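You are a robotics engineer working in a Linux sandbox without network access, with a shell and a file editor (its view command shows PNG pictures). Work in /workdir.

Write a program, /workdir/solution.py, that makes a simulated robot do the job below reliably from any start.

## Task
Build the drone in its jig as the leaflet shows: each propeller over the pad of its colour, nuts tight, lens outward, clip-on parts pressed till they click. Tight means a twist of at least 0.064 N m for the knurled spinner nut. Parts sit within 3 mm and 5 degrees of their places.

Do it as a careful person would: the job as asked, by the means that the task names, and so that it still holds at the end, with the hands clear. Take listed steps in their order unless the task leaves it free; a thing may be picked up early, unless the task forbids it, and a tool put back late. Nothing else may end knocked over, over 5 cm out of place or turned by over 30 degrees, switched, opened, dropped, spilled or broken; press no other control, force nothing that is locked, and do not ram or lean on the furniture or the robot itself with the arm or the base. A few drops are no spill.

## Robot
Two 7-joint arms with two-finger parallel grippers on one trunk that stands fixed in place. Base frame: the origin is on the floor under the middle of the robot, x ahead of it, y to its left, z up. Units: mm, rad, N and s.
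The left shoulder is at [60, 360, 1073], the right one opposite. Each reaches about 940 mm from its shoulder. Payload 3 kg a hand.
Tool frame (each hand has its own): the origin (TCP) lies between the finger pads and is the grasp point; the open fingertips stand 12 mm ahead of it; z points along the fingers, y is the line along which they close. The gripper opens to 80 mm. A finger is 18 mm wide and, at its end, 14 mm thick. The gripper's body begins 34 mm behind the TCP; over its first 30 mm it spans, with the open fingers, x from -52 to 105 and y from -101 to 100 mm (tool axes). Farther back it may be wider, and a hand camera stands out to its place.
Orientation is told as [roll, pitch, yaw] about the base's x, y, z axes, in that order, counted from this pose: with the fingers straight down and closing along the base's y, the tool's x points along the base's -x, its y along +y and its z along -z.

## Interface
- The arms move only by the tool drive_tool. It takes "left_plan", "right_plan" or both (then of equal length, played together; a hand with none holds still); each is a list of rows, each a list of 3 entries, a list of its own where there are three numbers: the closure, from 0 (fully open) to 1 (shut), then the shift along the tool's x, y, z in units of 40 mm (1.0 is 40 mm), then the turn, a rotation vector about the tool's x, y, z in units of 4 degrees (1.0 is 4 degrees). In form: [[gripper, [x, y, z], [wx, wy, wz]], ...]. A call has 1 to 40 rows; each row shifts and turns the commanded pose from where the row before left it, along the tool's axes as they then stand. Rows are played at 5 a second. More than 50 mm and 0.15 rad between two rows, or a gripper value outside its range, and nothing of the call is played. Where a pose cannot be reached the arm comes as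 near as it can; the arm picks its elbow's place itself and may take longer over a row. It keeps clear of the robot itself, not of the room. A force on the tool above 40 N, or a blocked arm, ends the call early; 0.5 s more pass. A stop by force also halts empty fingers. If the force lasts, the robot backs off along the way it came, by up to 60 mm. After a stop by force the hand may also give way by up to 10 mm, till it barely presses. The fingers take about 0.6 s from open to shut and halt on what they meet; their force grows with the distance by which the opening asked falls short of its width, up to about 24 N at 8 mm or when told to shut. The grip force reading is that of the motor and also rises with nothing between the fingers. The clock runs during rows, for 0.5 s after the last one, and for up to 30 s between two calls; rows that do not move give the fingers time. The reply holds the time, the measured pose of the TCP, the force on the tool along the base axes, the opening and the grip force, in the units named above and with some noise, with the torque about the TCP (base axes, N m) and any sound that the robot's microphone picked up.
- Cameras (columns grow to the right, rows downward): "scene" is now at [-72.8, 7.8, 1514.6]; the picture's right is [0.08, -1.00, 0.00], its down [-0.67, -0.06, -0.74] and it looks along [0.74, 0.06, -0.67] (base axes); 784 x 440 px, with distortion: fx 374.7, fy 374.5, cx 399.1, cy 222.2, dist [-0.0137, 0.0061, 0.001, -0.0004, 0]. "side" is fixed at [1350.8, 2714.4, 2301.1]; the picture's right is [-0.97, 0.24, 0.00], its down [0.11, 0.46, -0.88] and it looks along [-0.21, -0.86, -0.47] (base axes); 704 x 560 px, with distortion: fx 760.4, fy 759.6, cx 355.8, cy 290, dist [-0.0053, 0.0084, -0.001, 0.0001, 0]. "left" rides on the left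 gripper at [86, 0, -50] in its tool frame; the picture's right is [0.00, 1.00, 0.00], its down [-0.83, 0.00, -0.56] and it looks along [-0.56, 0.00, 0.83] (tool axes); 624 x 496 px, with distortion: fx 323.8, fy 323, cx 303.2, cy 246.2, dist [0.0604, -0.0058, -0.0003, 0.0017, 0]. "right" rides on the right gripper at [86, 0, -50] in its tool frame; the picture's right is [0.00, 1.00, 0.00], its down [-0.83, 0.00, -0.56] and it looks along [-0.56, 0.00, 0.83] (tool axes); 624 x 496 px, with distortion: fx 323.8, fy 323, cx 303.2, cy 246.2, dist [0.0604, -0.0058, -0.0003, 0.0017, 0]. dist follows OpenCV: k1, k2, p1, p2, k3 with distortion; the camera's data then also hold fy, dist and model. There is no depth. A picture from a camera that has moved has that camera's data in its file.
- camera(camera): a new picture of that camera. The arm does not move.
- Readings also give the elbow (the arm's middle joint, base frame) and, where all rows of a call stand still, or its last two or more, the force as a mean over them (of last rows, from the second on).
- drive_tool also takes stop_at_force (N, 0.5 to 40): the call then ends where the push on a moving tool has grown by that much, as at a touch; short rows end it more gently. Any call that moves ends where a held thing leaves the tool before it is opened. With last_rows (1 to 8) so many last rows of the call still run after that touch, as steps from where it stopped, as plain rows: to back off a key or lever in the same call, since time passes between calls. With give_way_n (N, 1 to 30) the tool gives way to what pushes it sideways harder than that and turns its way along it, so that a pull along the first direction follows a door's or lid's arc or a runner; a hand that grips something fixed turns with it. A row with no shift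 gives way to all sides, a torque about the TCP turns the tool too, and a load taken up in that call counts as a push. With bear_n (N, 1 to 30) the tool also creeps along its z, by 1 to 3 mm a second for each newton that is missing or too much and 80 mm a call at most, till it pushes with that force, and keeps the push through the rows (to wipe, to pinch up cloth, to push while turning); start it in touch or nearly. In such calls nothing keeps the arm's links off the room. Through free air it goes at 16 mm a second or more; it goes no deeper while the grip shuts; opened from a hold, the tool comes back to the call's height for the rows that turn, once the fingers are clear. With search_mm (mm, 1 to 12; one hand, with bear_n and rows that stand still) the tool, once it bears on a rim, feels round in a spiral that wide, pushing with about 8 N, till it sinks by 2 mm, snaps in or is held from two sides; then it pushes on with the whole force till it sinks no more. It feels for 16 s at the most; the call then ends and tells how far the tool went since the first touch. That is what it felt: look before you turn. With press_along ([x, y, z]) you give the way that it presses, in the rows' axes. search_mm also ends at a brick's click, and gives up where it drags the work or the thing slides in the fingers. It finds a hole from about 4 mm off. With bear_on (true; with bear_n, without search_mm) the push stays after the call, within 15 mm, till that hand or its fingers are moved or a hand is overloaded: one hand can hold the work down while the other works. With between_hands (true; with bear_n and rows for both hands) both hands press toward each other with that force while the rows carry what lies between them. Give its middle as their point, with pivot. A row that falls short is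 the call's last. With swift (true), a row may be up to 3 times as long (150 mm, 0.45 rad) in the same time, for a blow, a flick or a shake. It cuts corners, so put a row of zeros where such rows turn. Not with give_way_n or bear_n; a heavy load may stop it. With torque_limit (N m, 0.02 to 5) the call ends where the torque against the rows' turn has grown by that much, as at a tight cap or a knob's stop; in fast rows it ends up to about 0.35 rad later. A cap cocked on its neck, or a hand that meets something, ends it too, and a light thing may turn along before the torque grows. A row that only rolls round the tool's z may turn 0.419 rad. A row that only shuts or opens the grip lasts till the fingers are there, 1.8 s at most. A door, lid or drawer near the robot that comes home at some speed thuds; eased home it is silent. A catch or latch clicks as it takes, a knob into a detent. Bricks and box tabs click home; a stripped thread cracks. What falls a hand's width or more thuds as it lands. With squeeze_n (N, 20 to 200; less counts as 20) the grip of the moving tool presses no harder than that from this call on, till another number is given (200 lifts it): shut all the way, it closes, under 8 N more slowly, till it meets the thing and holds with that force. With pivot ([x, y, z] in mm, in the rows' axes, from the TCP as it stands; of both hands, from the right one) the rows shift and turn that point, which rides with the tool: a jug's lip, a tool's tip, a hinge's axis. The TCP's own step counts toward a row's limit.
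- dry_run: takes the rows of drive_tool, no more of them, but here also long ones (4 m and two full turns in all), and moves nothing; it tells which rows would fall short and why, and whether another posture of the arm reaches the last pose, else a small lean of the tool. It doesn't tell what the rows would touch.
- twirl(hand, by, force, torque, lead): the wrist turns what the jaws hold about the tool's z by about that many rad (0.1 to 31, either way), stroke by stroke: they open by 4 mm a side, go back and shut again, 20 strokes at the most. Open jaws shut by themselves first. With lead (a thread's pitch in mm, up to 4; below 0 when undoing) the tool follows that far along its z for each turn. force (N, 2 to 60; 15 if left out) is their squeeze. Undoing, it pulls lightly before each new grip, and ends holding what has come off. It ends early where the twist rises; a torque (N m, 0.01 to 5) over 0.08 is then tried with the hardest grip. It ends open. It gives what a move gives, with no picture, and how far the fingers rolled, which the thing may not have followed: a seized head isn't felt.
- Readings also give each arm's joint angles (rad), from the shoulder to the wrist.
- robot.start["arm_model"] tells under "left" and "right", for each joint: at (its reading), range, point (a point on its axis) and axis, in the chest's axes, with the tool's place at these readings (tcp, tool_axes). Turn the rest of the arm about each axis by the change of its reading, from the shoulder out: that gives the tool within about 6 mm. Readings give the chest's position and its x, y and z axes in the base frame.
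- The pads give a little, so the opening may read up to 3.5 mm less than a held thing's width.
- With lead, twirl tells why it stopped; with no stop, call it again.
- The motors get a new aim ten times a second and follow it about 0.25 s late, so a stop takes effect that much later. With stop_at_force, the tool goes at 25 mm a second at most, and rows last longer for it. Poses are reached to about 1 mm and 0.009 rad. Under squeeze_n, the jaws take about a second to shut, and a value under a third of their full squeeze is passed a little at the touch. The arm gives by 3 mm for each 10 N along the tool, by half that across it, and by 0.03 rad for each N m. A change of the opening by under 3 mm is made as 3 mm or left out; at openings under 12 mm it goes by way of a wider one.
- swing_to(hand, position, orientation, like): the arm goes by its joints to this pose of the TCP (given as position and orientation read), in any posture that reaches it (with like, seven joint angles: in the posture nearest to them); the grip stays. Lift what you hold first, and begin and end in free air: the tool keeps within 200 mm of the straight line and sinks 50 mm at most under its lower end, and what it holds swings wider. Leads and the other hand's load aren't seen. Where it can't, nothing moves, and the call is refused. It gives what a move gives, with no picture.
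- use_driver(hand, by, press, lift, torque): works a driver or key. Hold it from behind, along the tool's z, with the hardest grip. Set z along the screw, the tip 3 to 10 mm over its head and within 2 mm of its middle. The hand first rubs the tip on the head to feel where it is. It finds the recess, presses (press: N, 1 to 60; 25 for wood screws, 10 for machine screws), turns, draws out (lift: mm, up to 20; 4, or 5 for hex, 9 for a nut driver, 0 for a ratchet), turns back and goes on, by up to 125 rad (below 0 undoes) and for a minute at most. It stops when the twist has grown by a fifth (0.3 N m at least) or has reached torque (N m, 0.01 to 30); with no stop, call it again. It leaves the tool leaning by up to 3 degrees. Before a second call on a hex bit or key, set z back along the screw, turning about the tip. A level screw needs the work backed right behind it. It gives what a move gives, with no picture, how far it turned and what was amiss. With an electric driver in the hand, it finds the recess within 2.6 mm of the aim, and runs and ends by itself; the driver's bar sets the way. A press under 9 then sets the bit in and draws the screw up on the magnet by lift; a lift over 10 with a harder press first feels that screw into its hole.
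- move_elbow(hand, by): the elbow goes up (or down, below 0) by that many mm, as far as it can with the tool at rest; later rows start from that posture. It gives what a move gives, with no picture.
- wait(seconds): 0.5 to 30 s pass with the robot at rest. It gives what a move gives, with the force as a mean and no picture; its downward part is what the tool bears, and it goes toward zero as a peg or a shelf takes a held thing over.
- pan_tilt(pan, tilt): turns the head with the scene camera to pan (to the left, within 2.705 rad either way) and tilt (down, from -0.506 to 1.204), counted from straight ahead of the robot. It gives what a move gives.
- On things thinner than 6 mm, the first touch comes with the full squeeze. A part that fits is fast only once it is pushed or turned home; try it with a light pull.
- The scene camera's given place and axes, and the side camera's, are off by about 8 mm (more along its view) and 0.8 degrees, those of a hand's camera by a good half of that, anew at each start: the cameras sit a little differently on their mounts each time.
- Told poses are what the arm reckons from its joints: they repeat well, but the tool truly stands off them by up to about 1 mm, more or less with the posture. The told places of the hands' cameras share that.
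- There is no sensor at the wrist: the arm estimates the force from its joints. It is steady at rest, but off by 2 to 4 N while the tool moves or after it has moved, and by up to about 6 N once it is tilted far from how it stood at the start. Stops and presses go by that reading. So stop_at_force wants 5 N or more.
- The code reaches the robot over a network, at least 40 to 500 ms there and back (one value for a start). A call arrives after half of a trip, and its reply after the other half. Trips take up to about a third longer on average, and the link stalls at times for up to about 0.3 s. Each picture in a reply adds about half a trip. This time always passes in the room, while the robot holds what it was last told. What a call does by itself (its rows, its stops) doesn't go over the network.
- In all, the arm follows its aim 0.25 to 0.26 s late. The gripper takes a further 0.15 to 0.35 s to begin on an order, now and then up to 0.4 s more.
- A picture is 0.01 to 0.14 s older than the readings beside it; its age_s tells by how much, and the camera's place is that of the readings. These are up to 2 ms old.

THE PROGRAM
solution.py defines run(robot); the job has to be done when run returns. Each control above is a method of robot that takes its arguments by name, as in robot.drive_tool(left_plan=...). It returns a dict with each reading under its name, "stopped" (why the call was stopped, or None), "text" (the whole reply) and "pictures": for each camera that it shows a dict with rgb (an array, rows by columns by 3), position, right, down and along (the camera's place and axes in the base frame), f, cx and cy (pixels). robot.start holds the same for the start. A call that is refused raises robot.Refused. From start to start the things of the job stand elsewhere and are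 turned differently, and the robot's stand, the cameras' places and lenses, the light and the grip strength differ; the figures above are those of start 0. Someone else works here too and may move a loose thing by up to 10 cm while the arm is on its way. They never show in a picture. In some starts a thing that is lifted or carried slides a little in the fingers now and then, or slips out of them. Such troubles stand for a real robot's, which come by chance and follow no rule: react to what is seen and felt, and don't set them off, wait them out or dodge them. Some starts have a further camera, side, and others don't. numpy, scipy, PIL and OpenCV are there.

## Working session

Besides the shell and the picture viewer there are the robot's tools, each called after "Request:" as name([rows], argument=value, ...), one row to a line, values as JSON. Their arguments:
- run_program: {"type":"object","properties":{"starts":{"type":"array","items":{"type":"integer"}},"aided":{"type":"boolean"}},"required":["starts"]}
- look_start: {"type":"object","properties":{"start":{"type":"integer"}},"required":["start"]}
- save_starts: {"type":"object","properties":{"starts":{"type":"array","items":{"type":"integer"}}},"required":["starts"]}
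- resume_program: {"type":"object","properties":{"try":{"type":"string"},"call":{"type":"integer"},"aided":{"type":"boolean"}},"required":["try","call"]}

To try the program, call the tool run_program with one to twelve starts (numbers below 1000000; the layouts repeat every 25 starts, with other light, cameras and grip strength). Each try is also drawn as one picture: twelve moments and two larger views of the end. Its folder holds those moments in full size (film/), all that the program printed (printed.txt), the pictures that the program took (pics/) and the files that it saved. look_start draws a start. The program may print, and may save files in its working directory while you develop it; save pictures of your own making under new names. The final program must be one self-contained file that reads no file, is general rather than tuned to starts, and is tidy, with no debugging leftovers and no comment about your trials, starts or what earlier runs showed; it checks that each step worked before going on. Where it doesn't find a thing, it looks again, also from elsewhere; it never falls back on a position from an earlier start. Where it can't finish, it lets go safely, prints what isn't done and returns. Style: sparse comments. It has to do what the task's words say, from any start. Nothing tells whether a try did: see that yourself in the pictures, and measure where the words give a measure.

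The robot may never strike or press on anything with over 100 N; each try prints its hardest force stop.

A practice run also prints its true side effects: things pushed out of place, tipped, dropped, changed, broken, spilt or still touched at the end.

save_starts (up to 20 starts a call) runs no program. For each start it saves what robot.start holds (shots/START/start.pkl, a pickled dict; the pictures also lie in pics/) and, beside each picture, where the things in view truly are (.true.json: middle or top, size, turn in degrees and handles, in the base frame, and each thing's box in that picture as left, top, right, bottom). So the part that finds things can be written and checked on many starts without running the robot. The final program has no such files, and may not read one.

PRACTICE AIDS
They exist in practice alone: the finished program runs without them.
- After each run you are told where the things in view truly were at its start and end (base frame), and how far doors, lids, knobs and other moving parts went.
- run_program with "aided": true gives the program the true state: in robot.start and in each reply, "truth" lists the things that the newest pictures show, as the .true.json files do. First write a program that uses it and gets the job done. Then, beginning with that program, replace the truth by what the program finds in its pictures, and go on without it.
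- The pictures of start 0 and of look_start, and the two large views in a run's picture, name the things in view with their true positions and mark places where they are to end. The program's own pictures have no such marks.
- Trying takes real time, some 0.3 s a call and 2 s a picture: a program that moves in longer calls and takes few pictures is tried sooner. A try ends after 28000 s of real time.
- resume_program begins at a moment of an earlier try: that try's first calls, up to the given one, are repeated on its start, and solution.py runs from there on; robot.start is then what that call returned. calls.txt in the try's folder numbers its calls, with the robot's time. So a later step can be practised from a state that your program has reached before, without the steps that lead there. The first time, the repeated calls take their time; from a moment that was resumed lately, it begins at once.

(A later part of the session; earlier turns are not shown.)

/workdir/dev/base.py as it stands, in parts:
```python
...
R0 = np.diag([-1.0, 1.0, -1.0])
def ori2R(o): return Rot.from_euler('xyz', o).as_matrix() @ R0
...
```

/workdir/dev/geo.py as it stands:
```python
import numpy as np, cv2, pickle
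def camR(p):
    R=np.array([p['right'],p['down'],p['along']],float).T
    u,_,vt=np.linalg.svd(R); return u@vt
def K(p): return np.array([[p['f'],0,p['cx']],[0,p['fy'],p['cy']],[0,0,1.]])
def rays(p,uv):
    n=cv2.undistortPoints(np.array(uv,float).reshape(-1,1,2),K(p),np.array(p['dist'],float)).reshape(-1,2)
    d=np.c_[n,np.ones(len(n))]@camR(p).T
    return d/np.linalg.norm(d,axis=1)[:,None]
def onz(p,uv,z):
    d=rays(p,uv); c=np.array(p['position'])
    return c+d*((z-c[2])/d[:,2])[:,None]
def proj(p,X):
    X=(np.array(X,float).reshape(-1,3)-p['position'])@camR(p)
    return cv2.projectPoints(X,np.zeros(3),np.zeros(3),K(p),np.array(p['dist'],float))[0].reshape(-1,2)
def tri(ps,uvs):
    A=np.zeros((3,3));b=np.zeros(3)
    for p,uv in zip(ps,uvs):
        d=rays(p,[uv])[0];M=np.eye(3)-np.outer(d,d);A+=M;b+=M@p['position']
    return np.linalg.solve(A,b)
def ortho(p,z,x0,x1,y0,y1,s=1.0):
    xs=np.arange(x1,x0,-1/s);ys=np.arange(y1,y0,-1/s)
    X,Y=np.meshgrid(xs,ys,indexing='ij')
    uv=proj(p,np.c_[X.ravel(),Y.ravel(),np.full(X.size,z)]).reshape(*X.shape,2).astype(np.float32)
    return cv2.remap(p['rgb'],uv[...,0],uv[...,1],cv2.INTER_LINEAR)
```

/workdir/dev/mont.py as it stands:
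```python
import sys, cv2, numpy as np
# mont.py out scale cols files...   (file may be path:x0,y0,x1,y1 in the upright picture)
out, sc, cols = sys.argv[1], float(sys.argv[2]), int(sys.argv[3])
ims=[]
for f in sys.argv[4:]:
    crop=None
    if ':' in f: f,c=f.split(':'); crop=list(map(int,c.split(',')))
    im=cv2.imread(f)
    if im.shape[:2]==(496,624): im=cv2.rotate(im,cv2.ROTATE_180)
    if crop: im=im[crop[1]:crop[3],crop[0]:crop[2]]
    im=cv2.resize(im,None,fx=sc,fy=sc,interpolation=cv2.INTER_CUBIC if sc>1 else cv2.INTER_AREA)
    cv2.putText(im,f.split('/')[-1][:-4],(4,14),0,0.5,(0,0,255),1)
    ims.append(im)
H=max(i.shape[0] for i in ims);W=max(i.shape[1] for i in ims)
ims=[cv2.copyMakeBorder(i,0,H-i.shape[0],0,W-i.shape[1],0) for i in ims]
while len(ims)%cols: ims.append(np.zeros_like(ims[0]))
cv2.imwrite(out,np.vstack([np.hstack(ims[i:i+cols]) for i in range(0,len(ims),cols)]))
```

View /workdir/v/a.png

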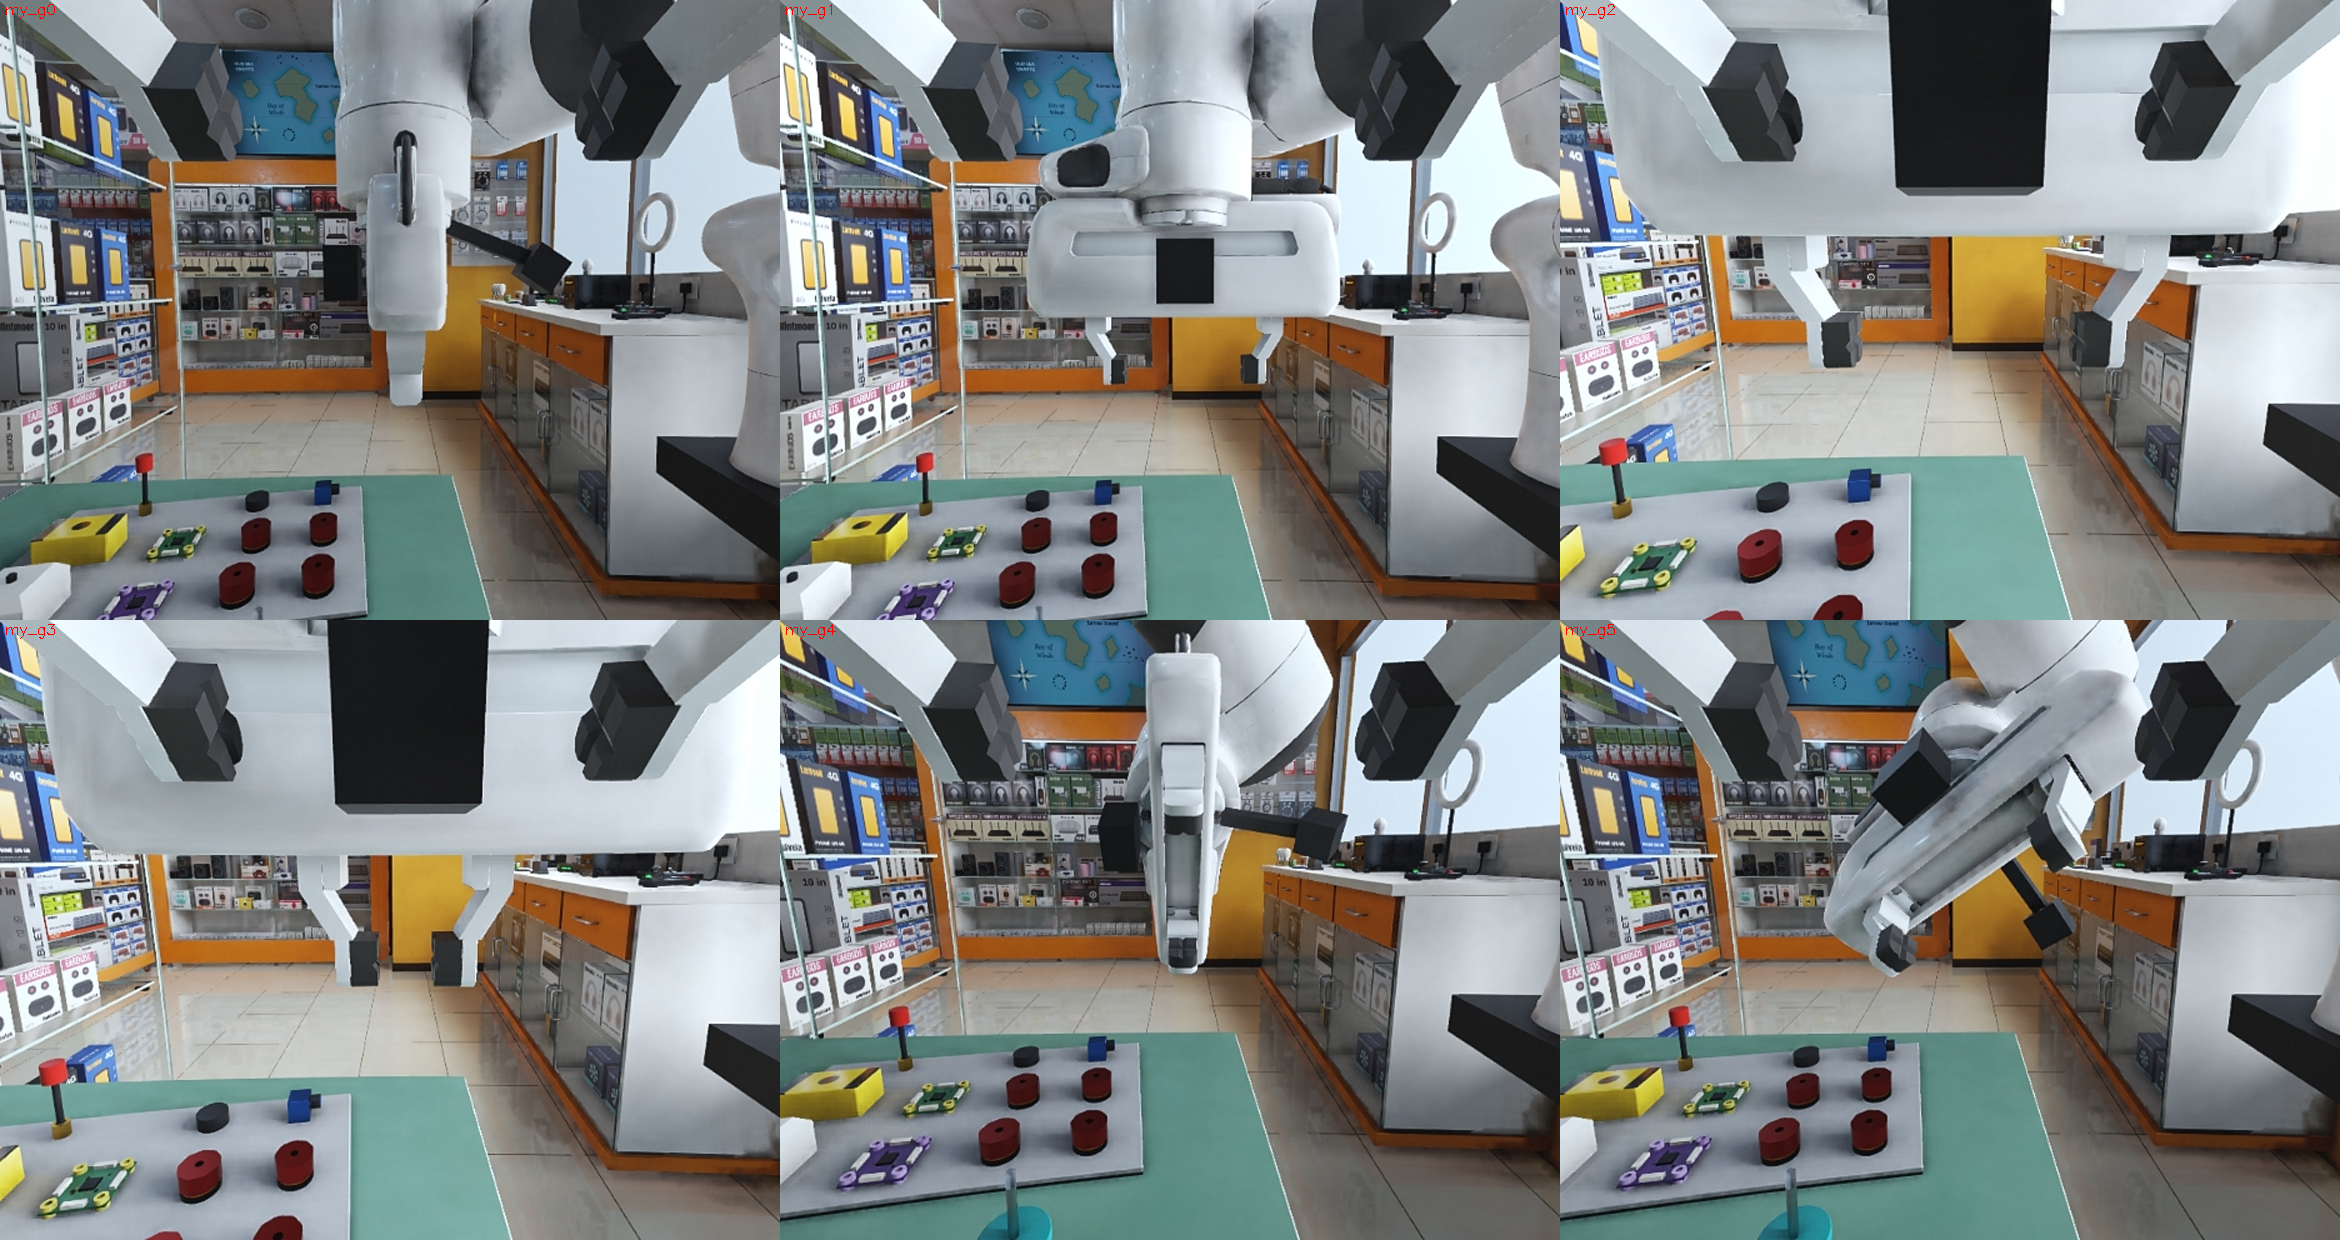

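```bash
cd /workdir; d=runs/004_start0; python3 dev/mont.py v/a.png 4 2 $d/my_g3.png:220,170,420,310 $d/my_g2.png:100,10,300,150 $d/my_f075.png:210,20,410,160 $d/my_f1.png:210,20,410,160; python3 - <<'EOF'
import cv2,numpy as np
im=cv2.imread('v/a.png'); cv2.imwrite('v/a.png',(255*(im/255.)**0.6).astype(np.uint8))
EOF
python3 dev/mont.py v/b.png 1 3 $d/my_L[13789].png $d/my_R[5678].png
```

```text
(no output)
```

View /workdir/v/a.png

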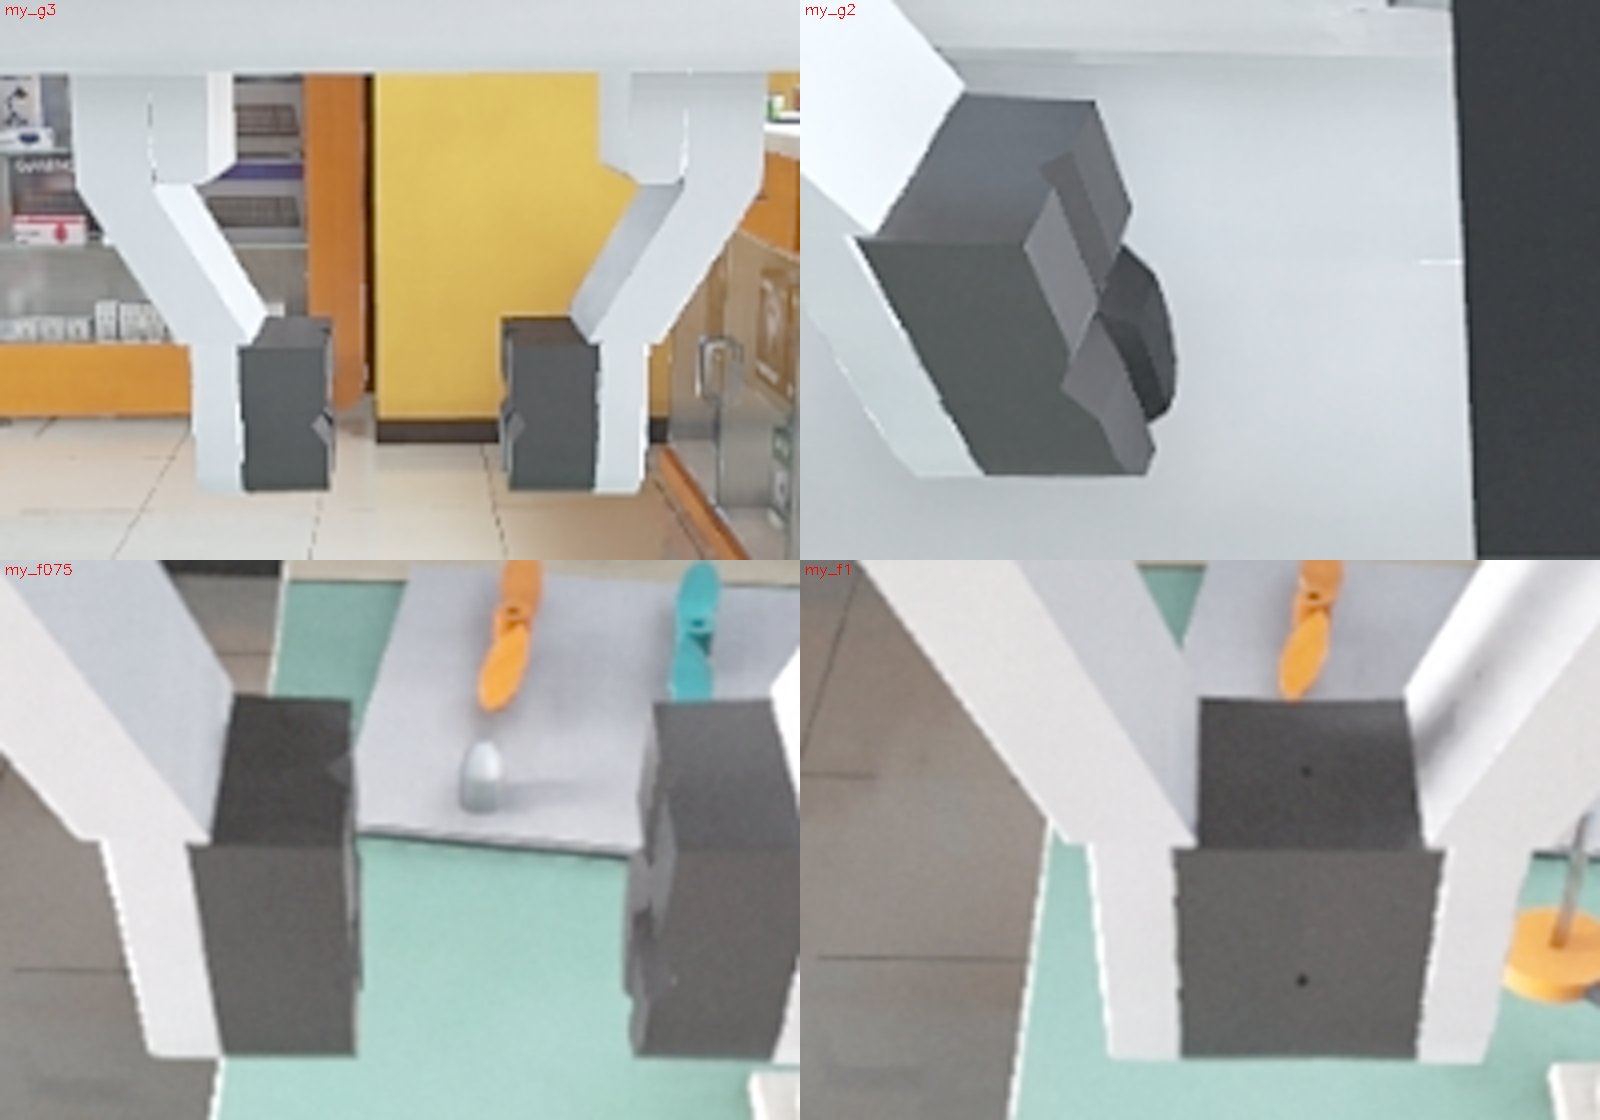

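View /workdir/v/b.png

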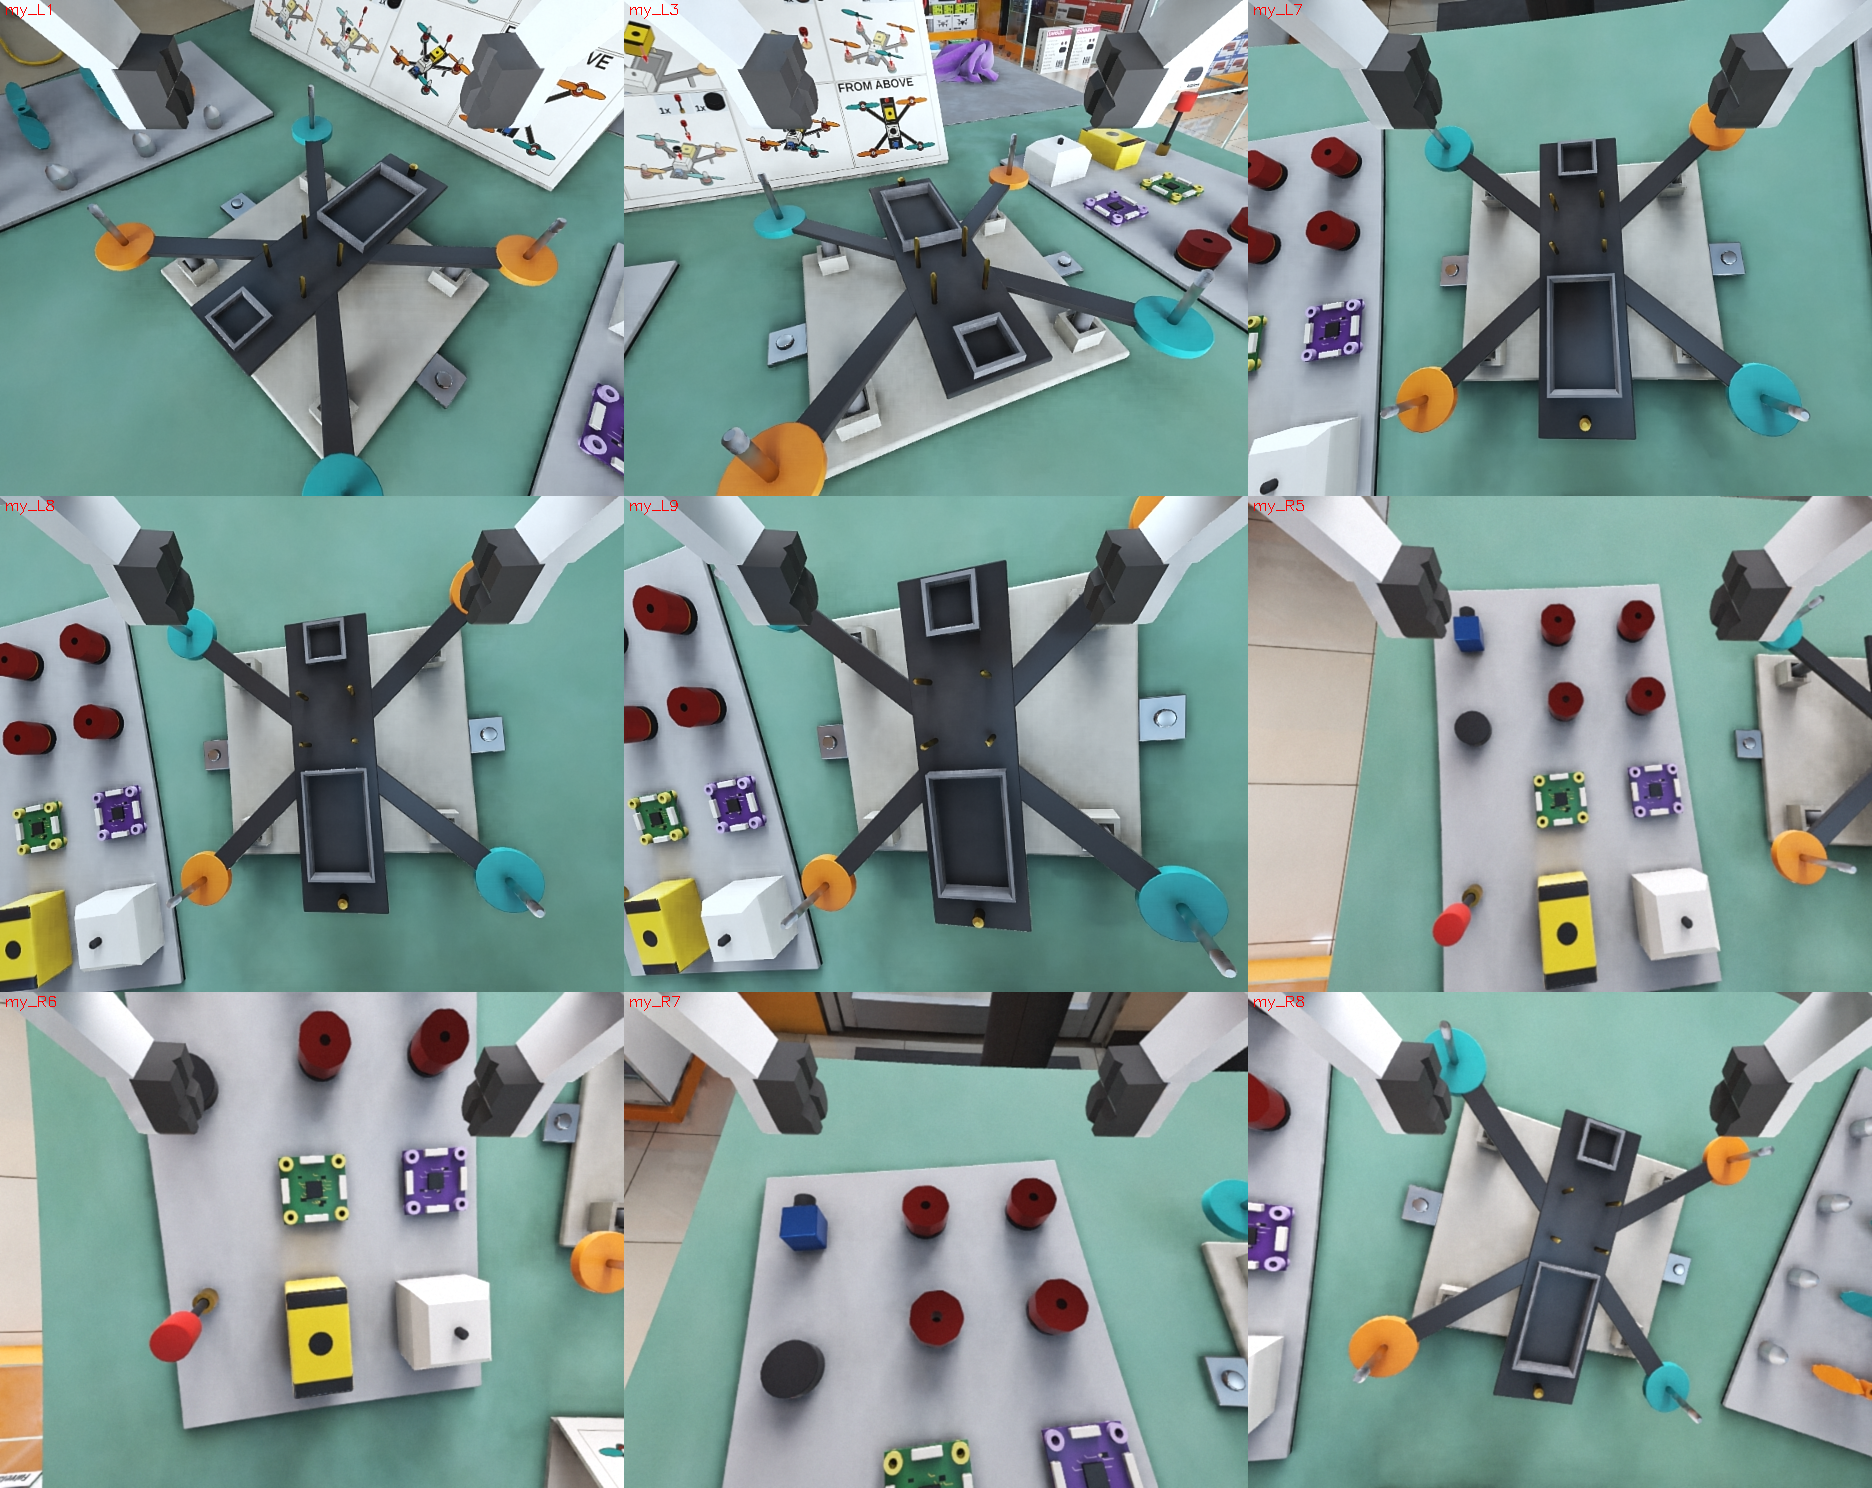

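```bash
cd /workdir
cat > dev/t2.py <<'EOF'
import sys; sys.path.insert(0,'dev')
from geo import *
from base import ori2R, Rot
from scipy.optimize import least_squares
SS=pickle.load(open('runs/004_start0/shots.pkl','rb'))
for s in SS[8:]:
    h=s['hand'];R=ori2R(s['last'][h+'_orientation']);p=np.array(s['last'][h+'_position'])
    if s['name'][1] in '0258':print(s['name'],np.round(R.T@(s['pic']['position']-p),1),np.round(Rot.from_matrix(R.T@camR(s['pic'])).as_rotvec(),4),s['pic']['age_s'])
def moved(p,x):
    R=camR(p);q=dict(p);q['position']=p['position']+R@x[:3];R=R@Rot.from_rotvec(x[3:]).as_matrix()
    q['right'],q['down'],q['along']=R.T;return q
sift=cv2.SIFT_create(contrastThreshold=0.015)
out={}
for pre in ('LP','R'):
    V=[s['pic'] for s in SS if s['name'][0] in pre]
    F=[sift.detectAndCompute(cv2.cvtColor(p['rgb'],cv2.COLOR_RGB2GRAY),None) for p in V]
    M=[]
    for i in range(len(V)):
        for j in range(i):
            m=[a for a,b in cv2.BFMatcher().knnMatch(F[i][1],F[j][1],k=2) if a.distance<.7*b.distance]
            if len(m)<3: continue
            a=np.array([F[i][0][k.queryIdx].pt for k in m])-.25;b=np.array([F[j][0][k.trainIdx].pt for k in m])-.25
            ok=np.linalg.norm(a-b,axis=1)>3
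            if ok.sum()>1:M.append((i,j,a[ok],b[ok]))
    def res(x):
        W=[moved(p,x) for p in V];r=[]
        for i,j,a,b in M:
            da,db=rays(W[i],a),rays(W[j],b);t=W[j]['position']-W[i]['position'];t/=np.linalg.norm(t)
            n1=np.cross(t,da);n2=np.cross(t,db)
            r.append((n1*db).sum(1)/np.sqrt((n1**2).sum(1)+(n2**2).sum(1))*323)
        return np.concatenate(r)
    x=np.zeros(6)
    for sc in (4,2,1,.5): x=least_squares(res,x,loss='cauchy',f_scale=sc,x_scale=[1,1,1,.005,.005,.005]).x
    r=res(x);print(pre,len(r),np.round(x[:3],2),np.round(np.degrees(x[3:]),2),np.median(abs(res(0*x))),np.median(abs(r)))
    out[pre[0]]=x
S={s['name']:moved(s['pic'],out['L' if s['hand']=='left' else 'R']) for s in SS}
for s in pickle.load(open('runs/003_start0/shots.pkl','rb')): S[s['name']]=moved(s['pic'],out['L' if s['hand']=='left' else 'R'])
pickle.dump(S,open('dev/cal0.pkl','wb'))
EOF
python3 dev/t2.py
```

```text
L0 [ 86.6  -1.1 -51.6] [-0.466  -0.4672  1.5209] 0.031
L2 [ 87.1  -0.1 -51.5] [-0.4695 -0.4658  1.5206] 0.04
L5 [ 85.4  -0.4 -51.5] [-0.4665 -0.4682  1.5212] 0.023
L8 [ 86.3   1.1 -51.4] [-0.4699 -0.4686  1.5213] 0.03
P0 [ 86.    0.7 -51.4] [-0.4696 -0.4698  1.521 ] 0.023
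P2 [ 85.4  -0.1 -51.1] [-0.468  -0.4694  1.5208] 0.033
R0 [ 86.6   1.4 -50.1] [-0.4668 -0.4675  1.5224] 0.042
R2 [ 86.8   0.9 -50.3] [-0.4664 -0.4673  1.5206] 0.022
R5 [ 85.7  -1.  -50.2] [-0.4681 -0.4692  1.52  ] 0.027
R8 [ 85.6  -1.  -50.1] [-0.4673 -0.4691  1.5206] 0.025
LP 2739 [ 2.01 -2.85  3.89] [0.09 0.07 0.07] 11.864196446782065 11.897454308657757
R 1656 [4.83 1.85 1.89] [ 0.51 -0.51 -0.4 ] 19.985274139207803 19.956685877567004
```

```bash
cd /workdir; cat > dev/t3.py <<'EOF'
import sys; sys.path.insert(0,'dev')
from geo import *
S=pickle.load(open('dev/cal0.pkl','rb'))
def grid(im,x0,x1,y0,y1,s,st=10):
    im=np.ascontiguousarray((255*(im/255.)**0.7).astype(np.uint8))
    for x in range(int(np.ceil(x0/st))*st,x1,st):
        r=int(round((x1-x)*s)); cv2.line(im,(0,r),(12,r),(255,0,0),1); cv2.putText(im,str(x),(13,r+4),0,.35,(255,255,0),1)
        for y in range(int(np.ceil(y0/st))*st,y1,st): cv2.circle(im,(int(round((y1-y)*s)),r),1,(255,0,0),-1)
    for y in range(int(np.ceil(y0/st))*st,y1,st):
        c=int(round((y1-y)*s)); cv2.putText(im,str(y),(c-8,10),0,.35,(255,255,0),1)
    return im
if __name__=='__main__':
    def uv(x,y): return (623-x%624,495-y%496)
    for n,l in [('padNL top',[('L1',124,243),('L3',760,470)]),('padNR',[('L1',345,485),('L3',1173,320),('L7',1450,147),('R8',1456,1059)]),('padFL',[('L1',312,127),('L7',1765,398),('L8',511,879),('L9',1183,900)]),
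      ('shaftFL',[('L1',311,87),('L3',762,177),('L7',1805,415),('L8',540,912),('L9',1230,971)]),
      ('ant',[('L1',412,167),('L3',901,180),('L7',1585,425),('L8',342,904),('L9',978,921),('R8',1538,1392)]),
      ('plate FL',[('L1',389,154),('L3',870,185),('L7',1635,438),('L8',389,913),('L9',1031,931),('R8',1574,1404)]),
      ('plate NR',[('L1',245,373),('L3',1051,358),('L7',1540,143),('L8',285,623),('L9',898,581),('R8',1565,1109)]),
      ('tray FL',[('L1',386,163),('L7',1622,396),('L8',374,881),('L9',1016,902)]),
      ('post FL',[('L1',304,215),('L3',919,246),('L7',1604,246),('L9',992,741)]),
      ('pocket NR',[('L1',237,345),('L3',1025,349),('L7',1558,143),('L8',304,624),('L9',921,574)]),
      ('jig NL',[('L1',161,272),('L7',1707,159),('R8',1690,1172)]),
      ]:
        print(n,np.round(tri([S[a[0]] for a in l],[uv(*a[1:]) for a in l]),1))
    box=(660,885,20,96)
    cv2.imwrite('v/a.png',np.hstack([grid(ortho(S[n],z,*box,6),*box,6) for n,z in (('L9',789),('L9',796),('R8',796))])[:,:,::-1])
EOF
python3 dev/t3.py
```

```text
padNL top [685.5 158.6 781.8]
padNR [686.5 -30.6 786.1]
padFL [853.7 157.4 780.9]
shaftFL [855.1 157.2 815.9]
ant [866.3  61.7 789.4]
plate FL [872.9  87.9 784.7]
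plate NR [687.8  35.4 783.1]
tray FL [854.4  81.  788.4]
post FL [769.8  76.9 800. ]
pocket NR [691.9  48.6 789.5]
jig NL [687.8 158.9 737.4]
```

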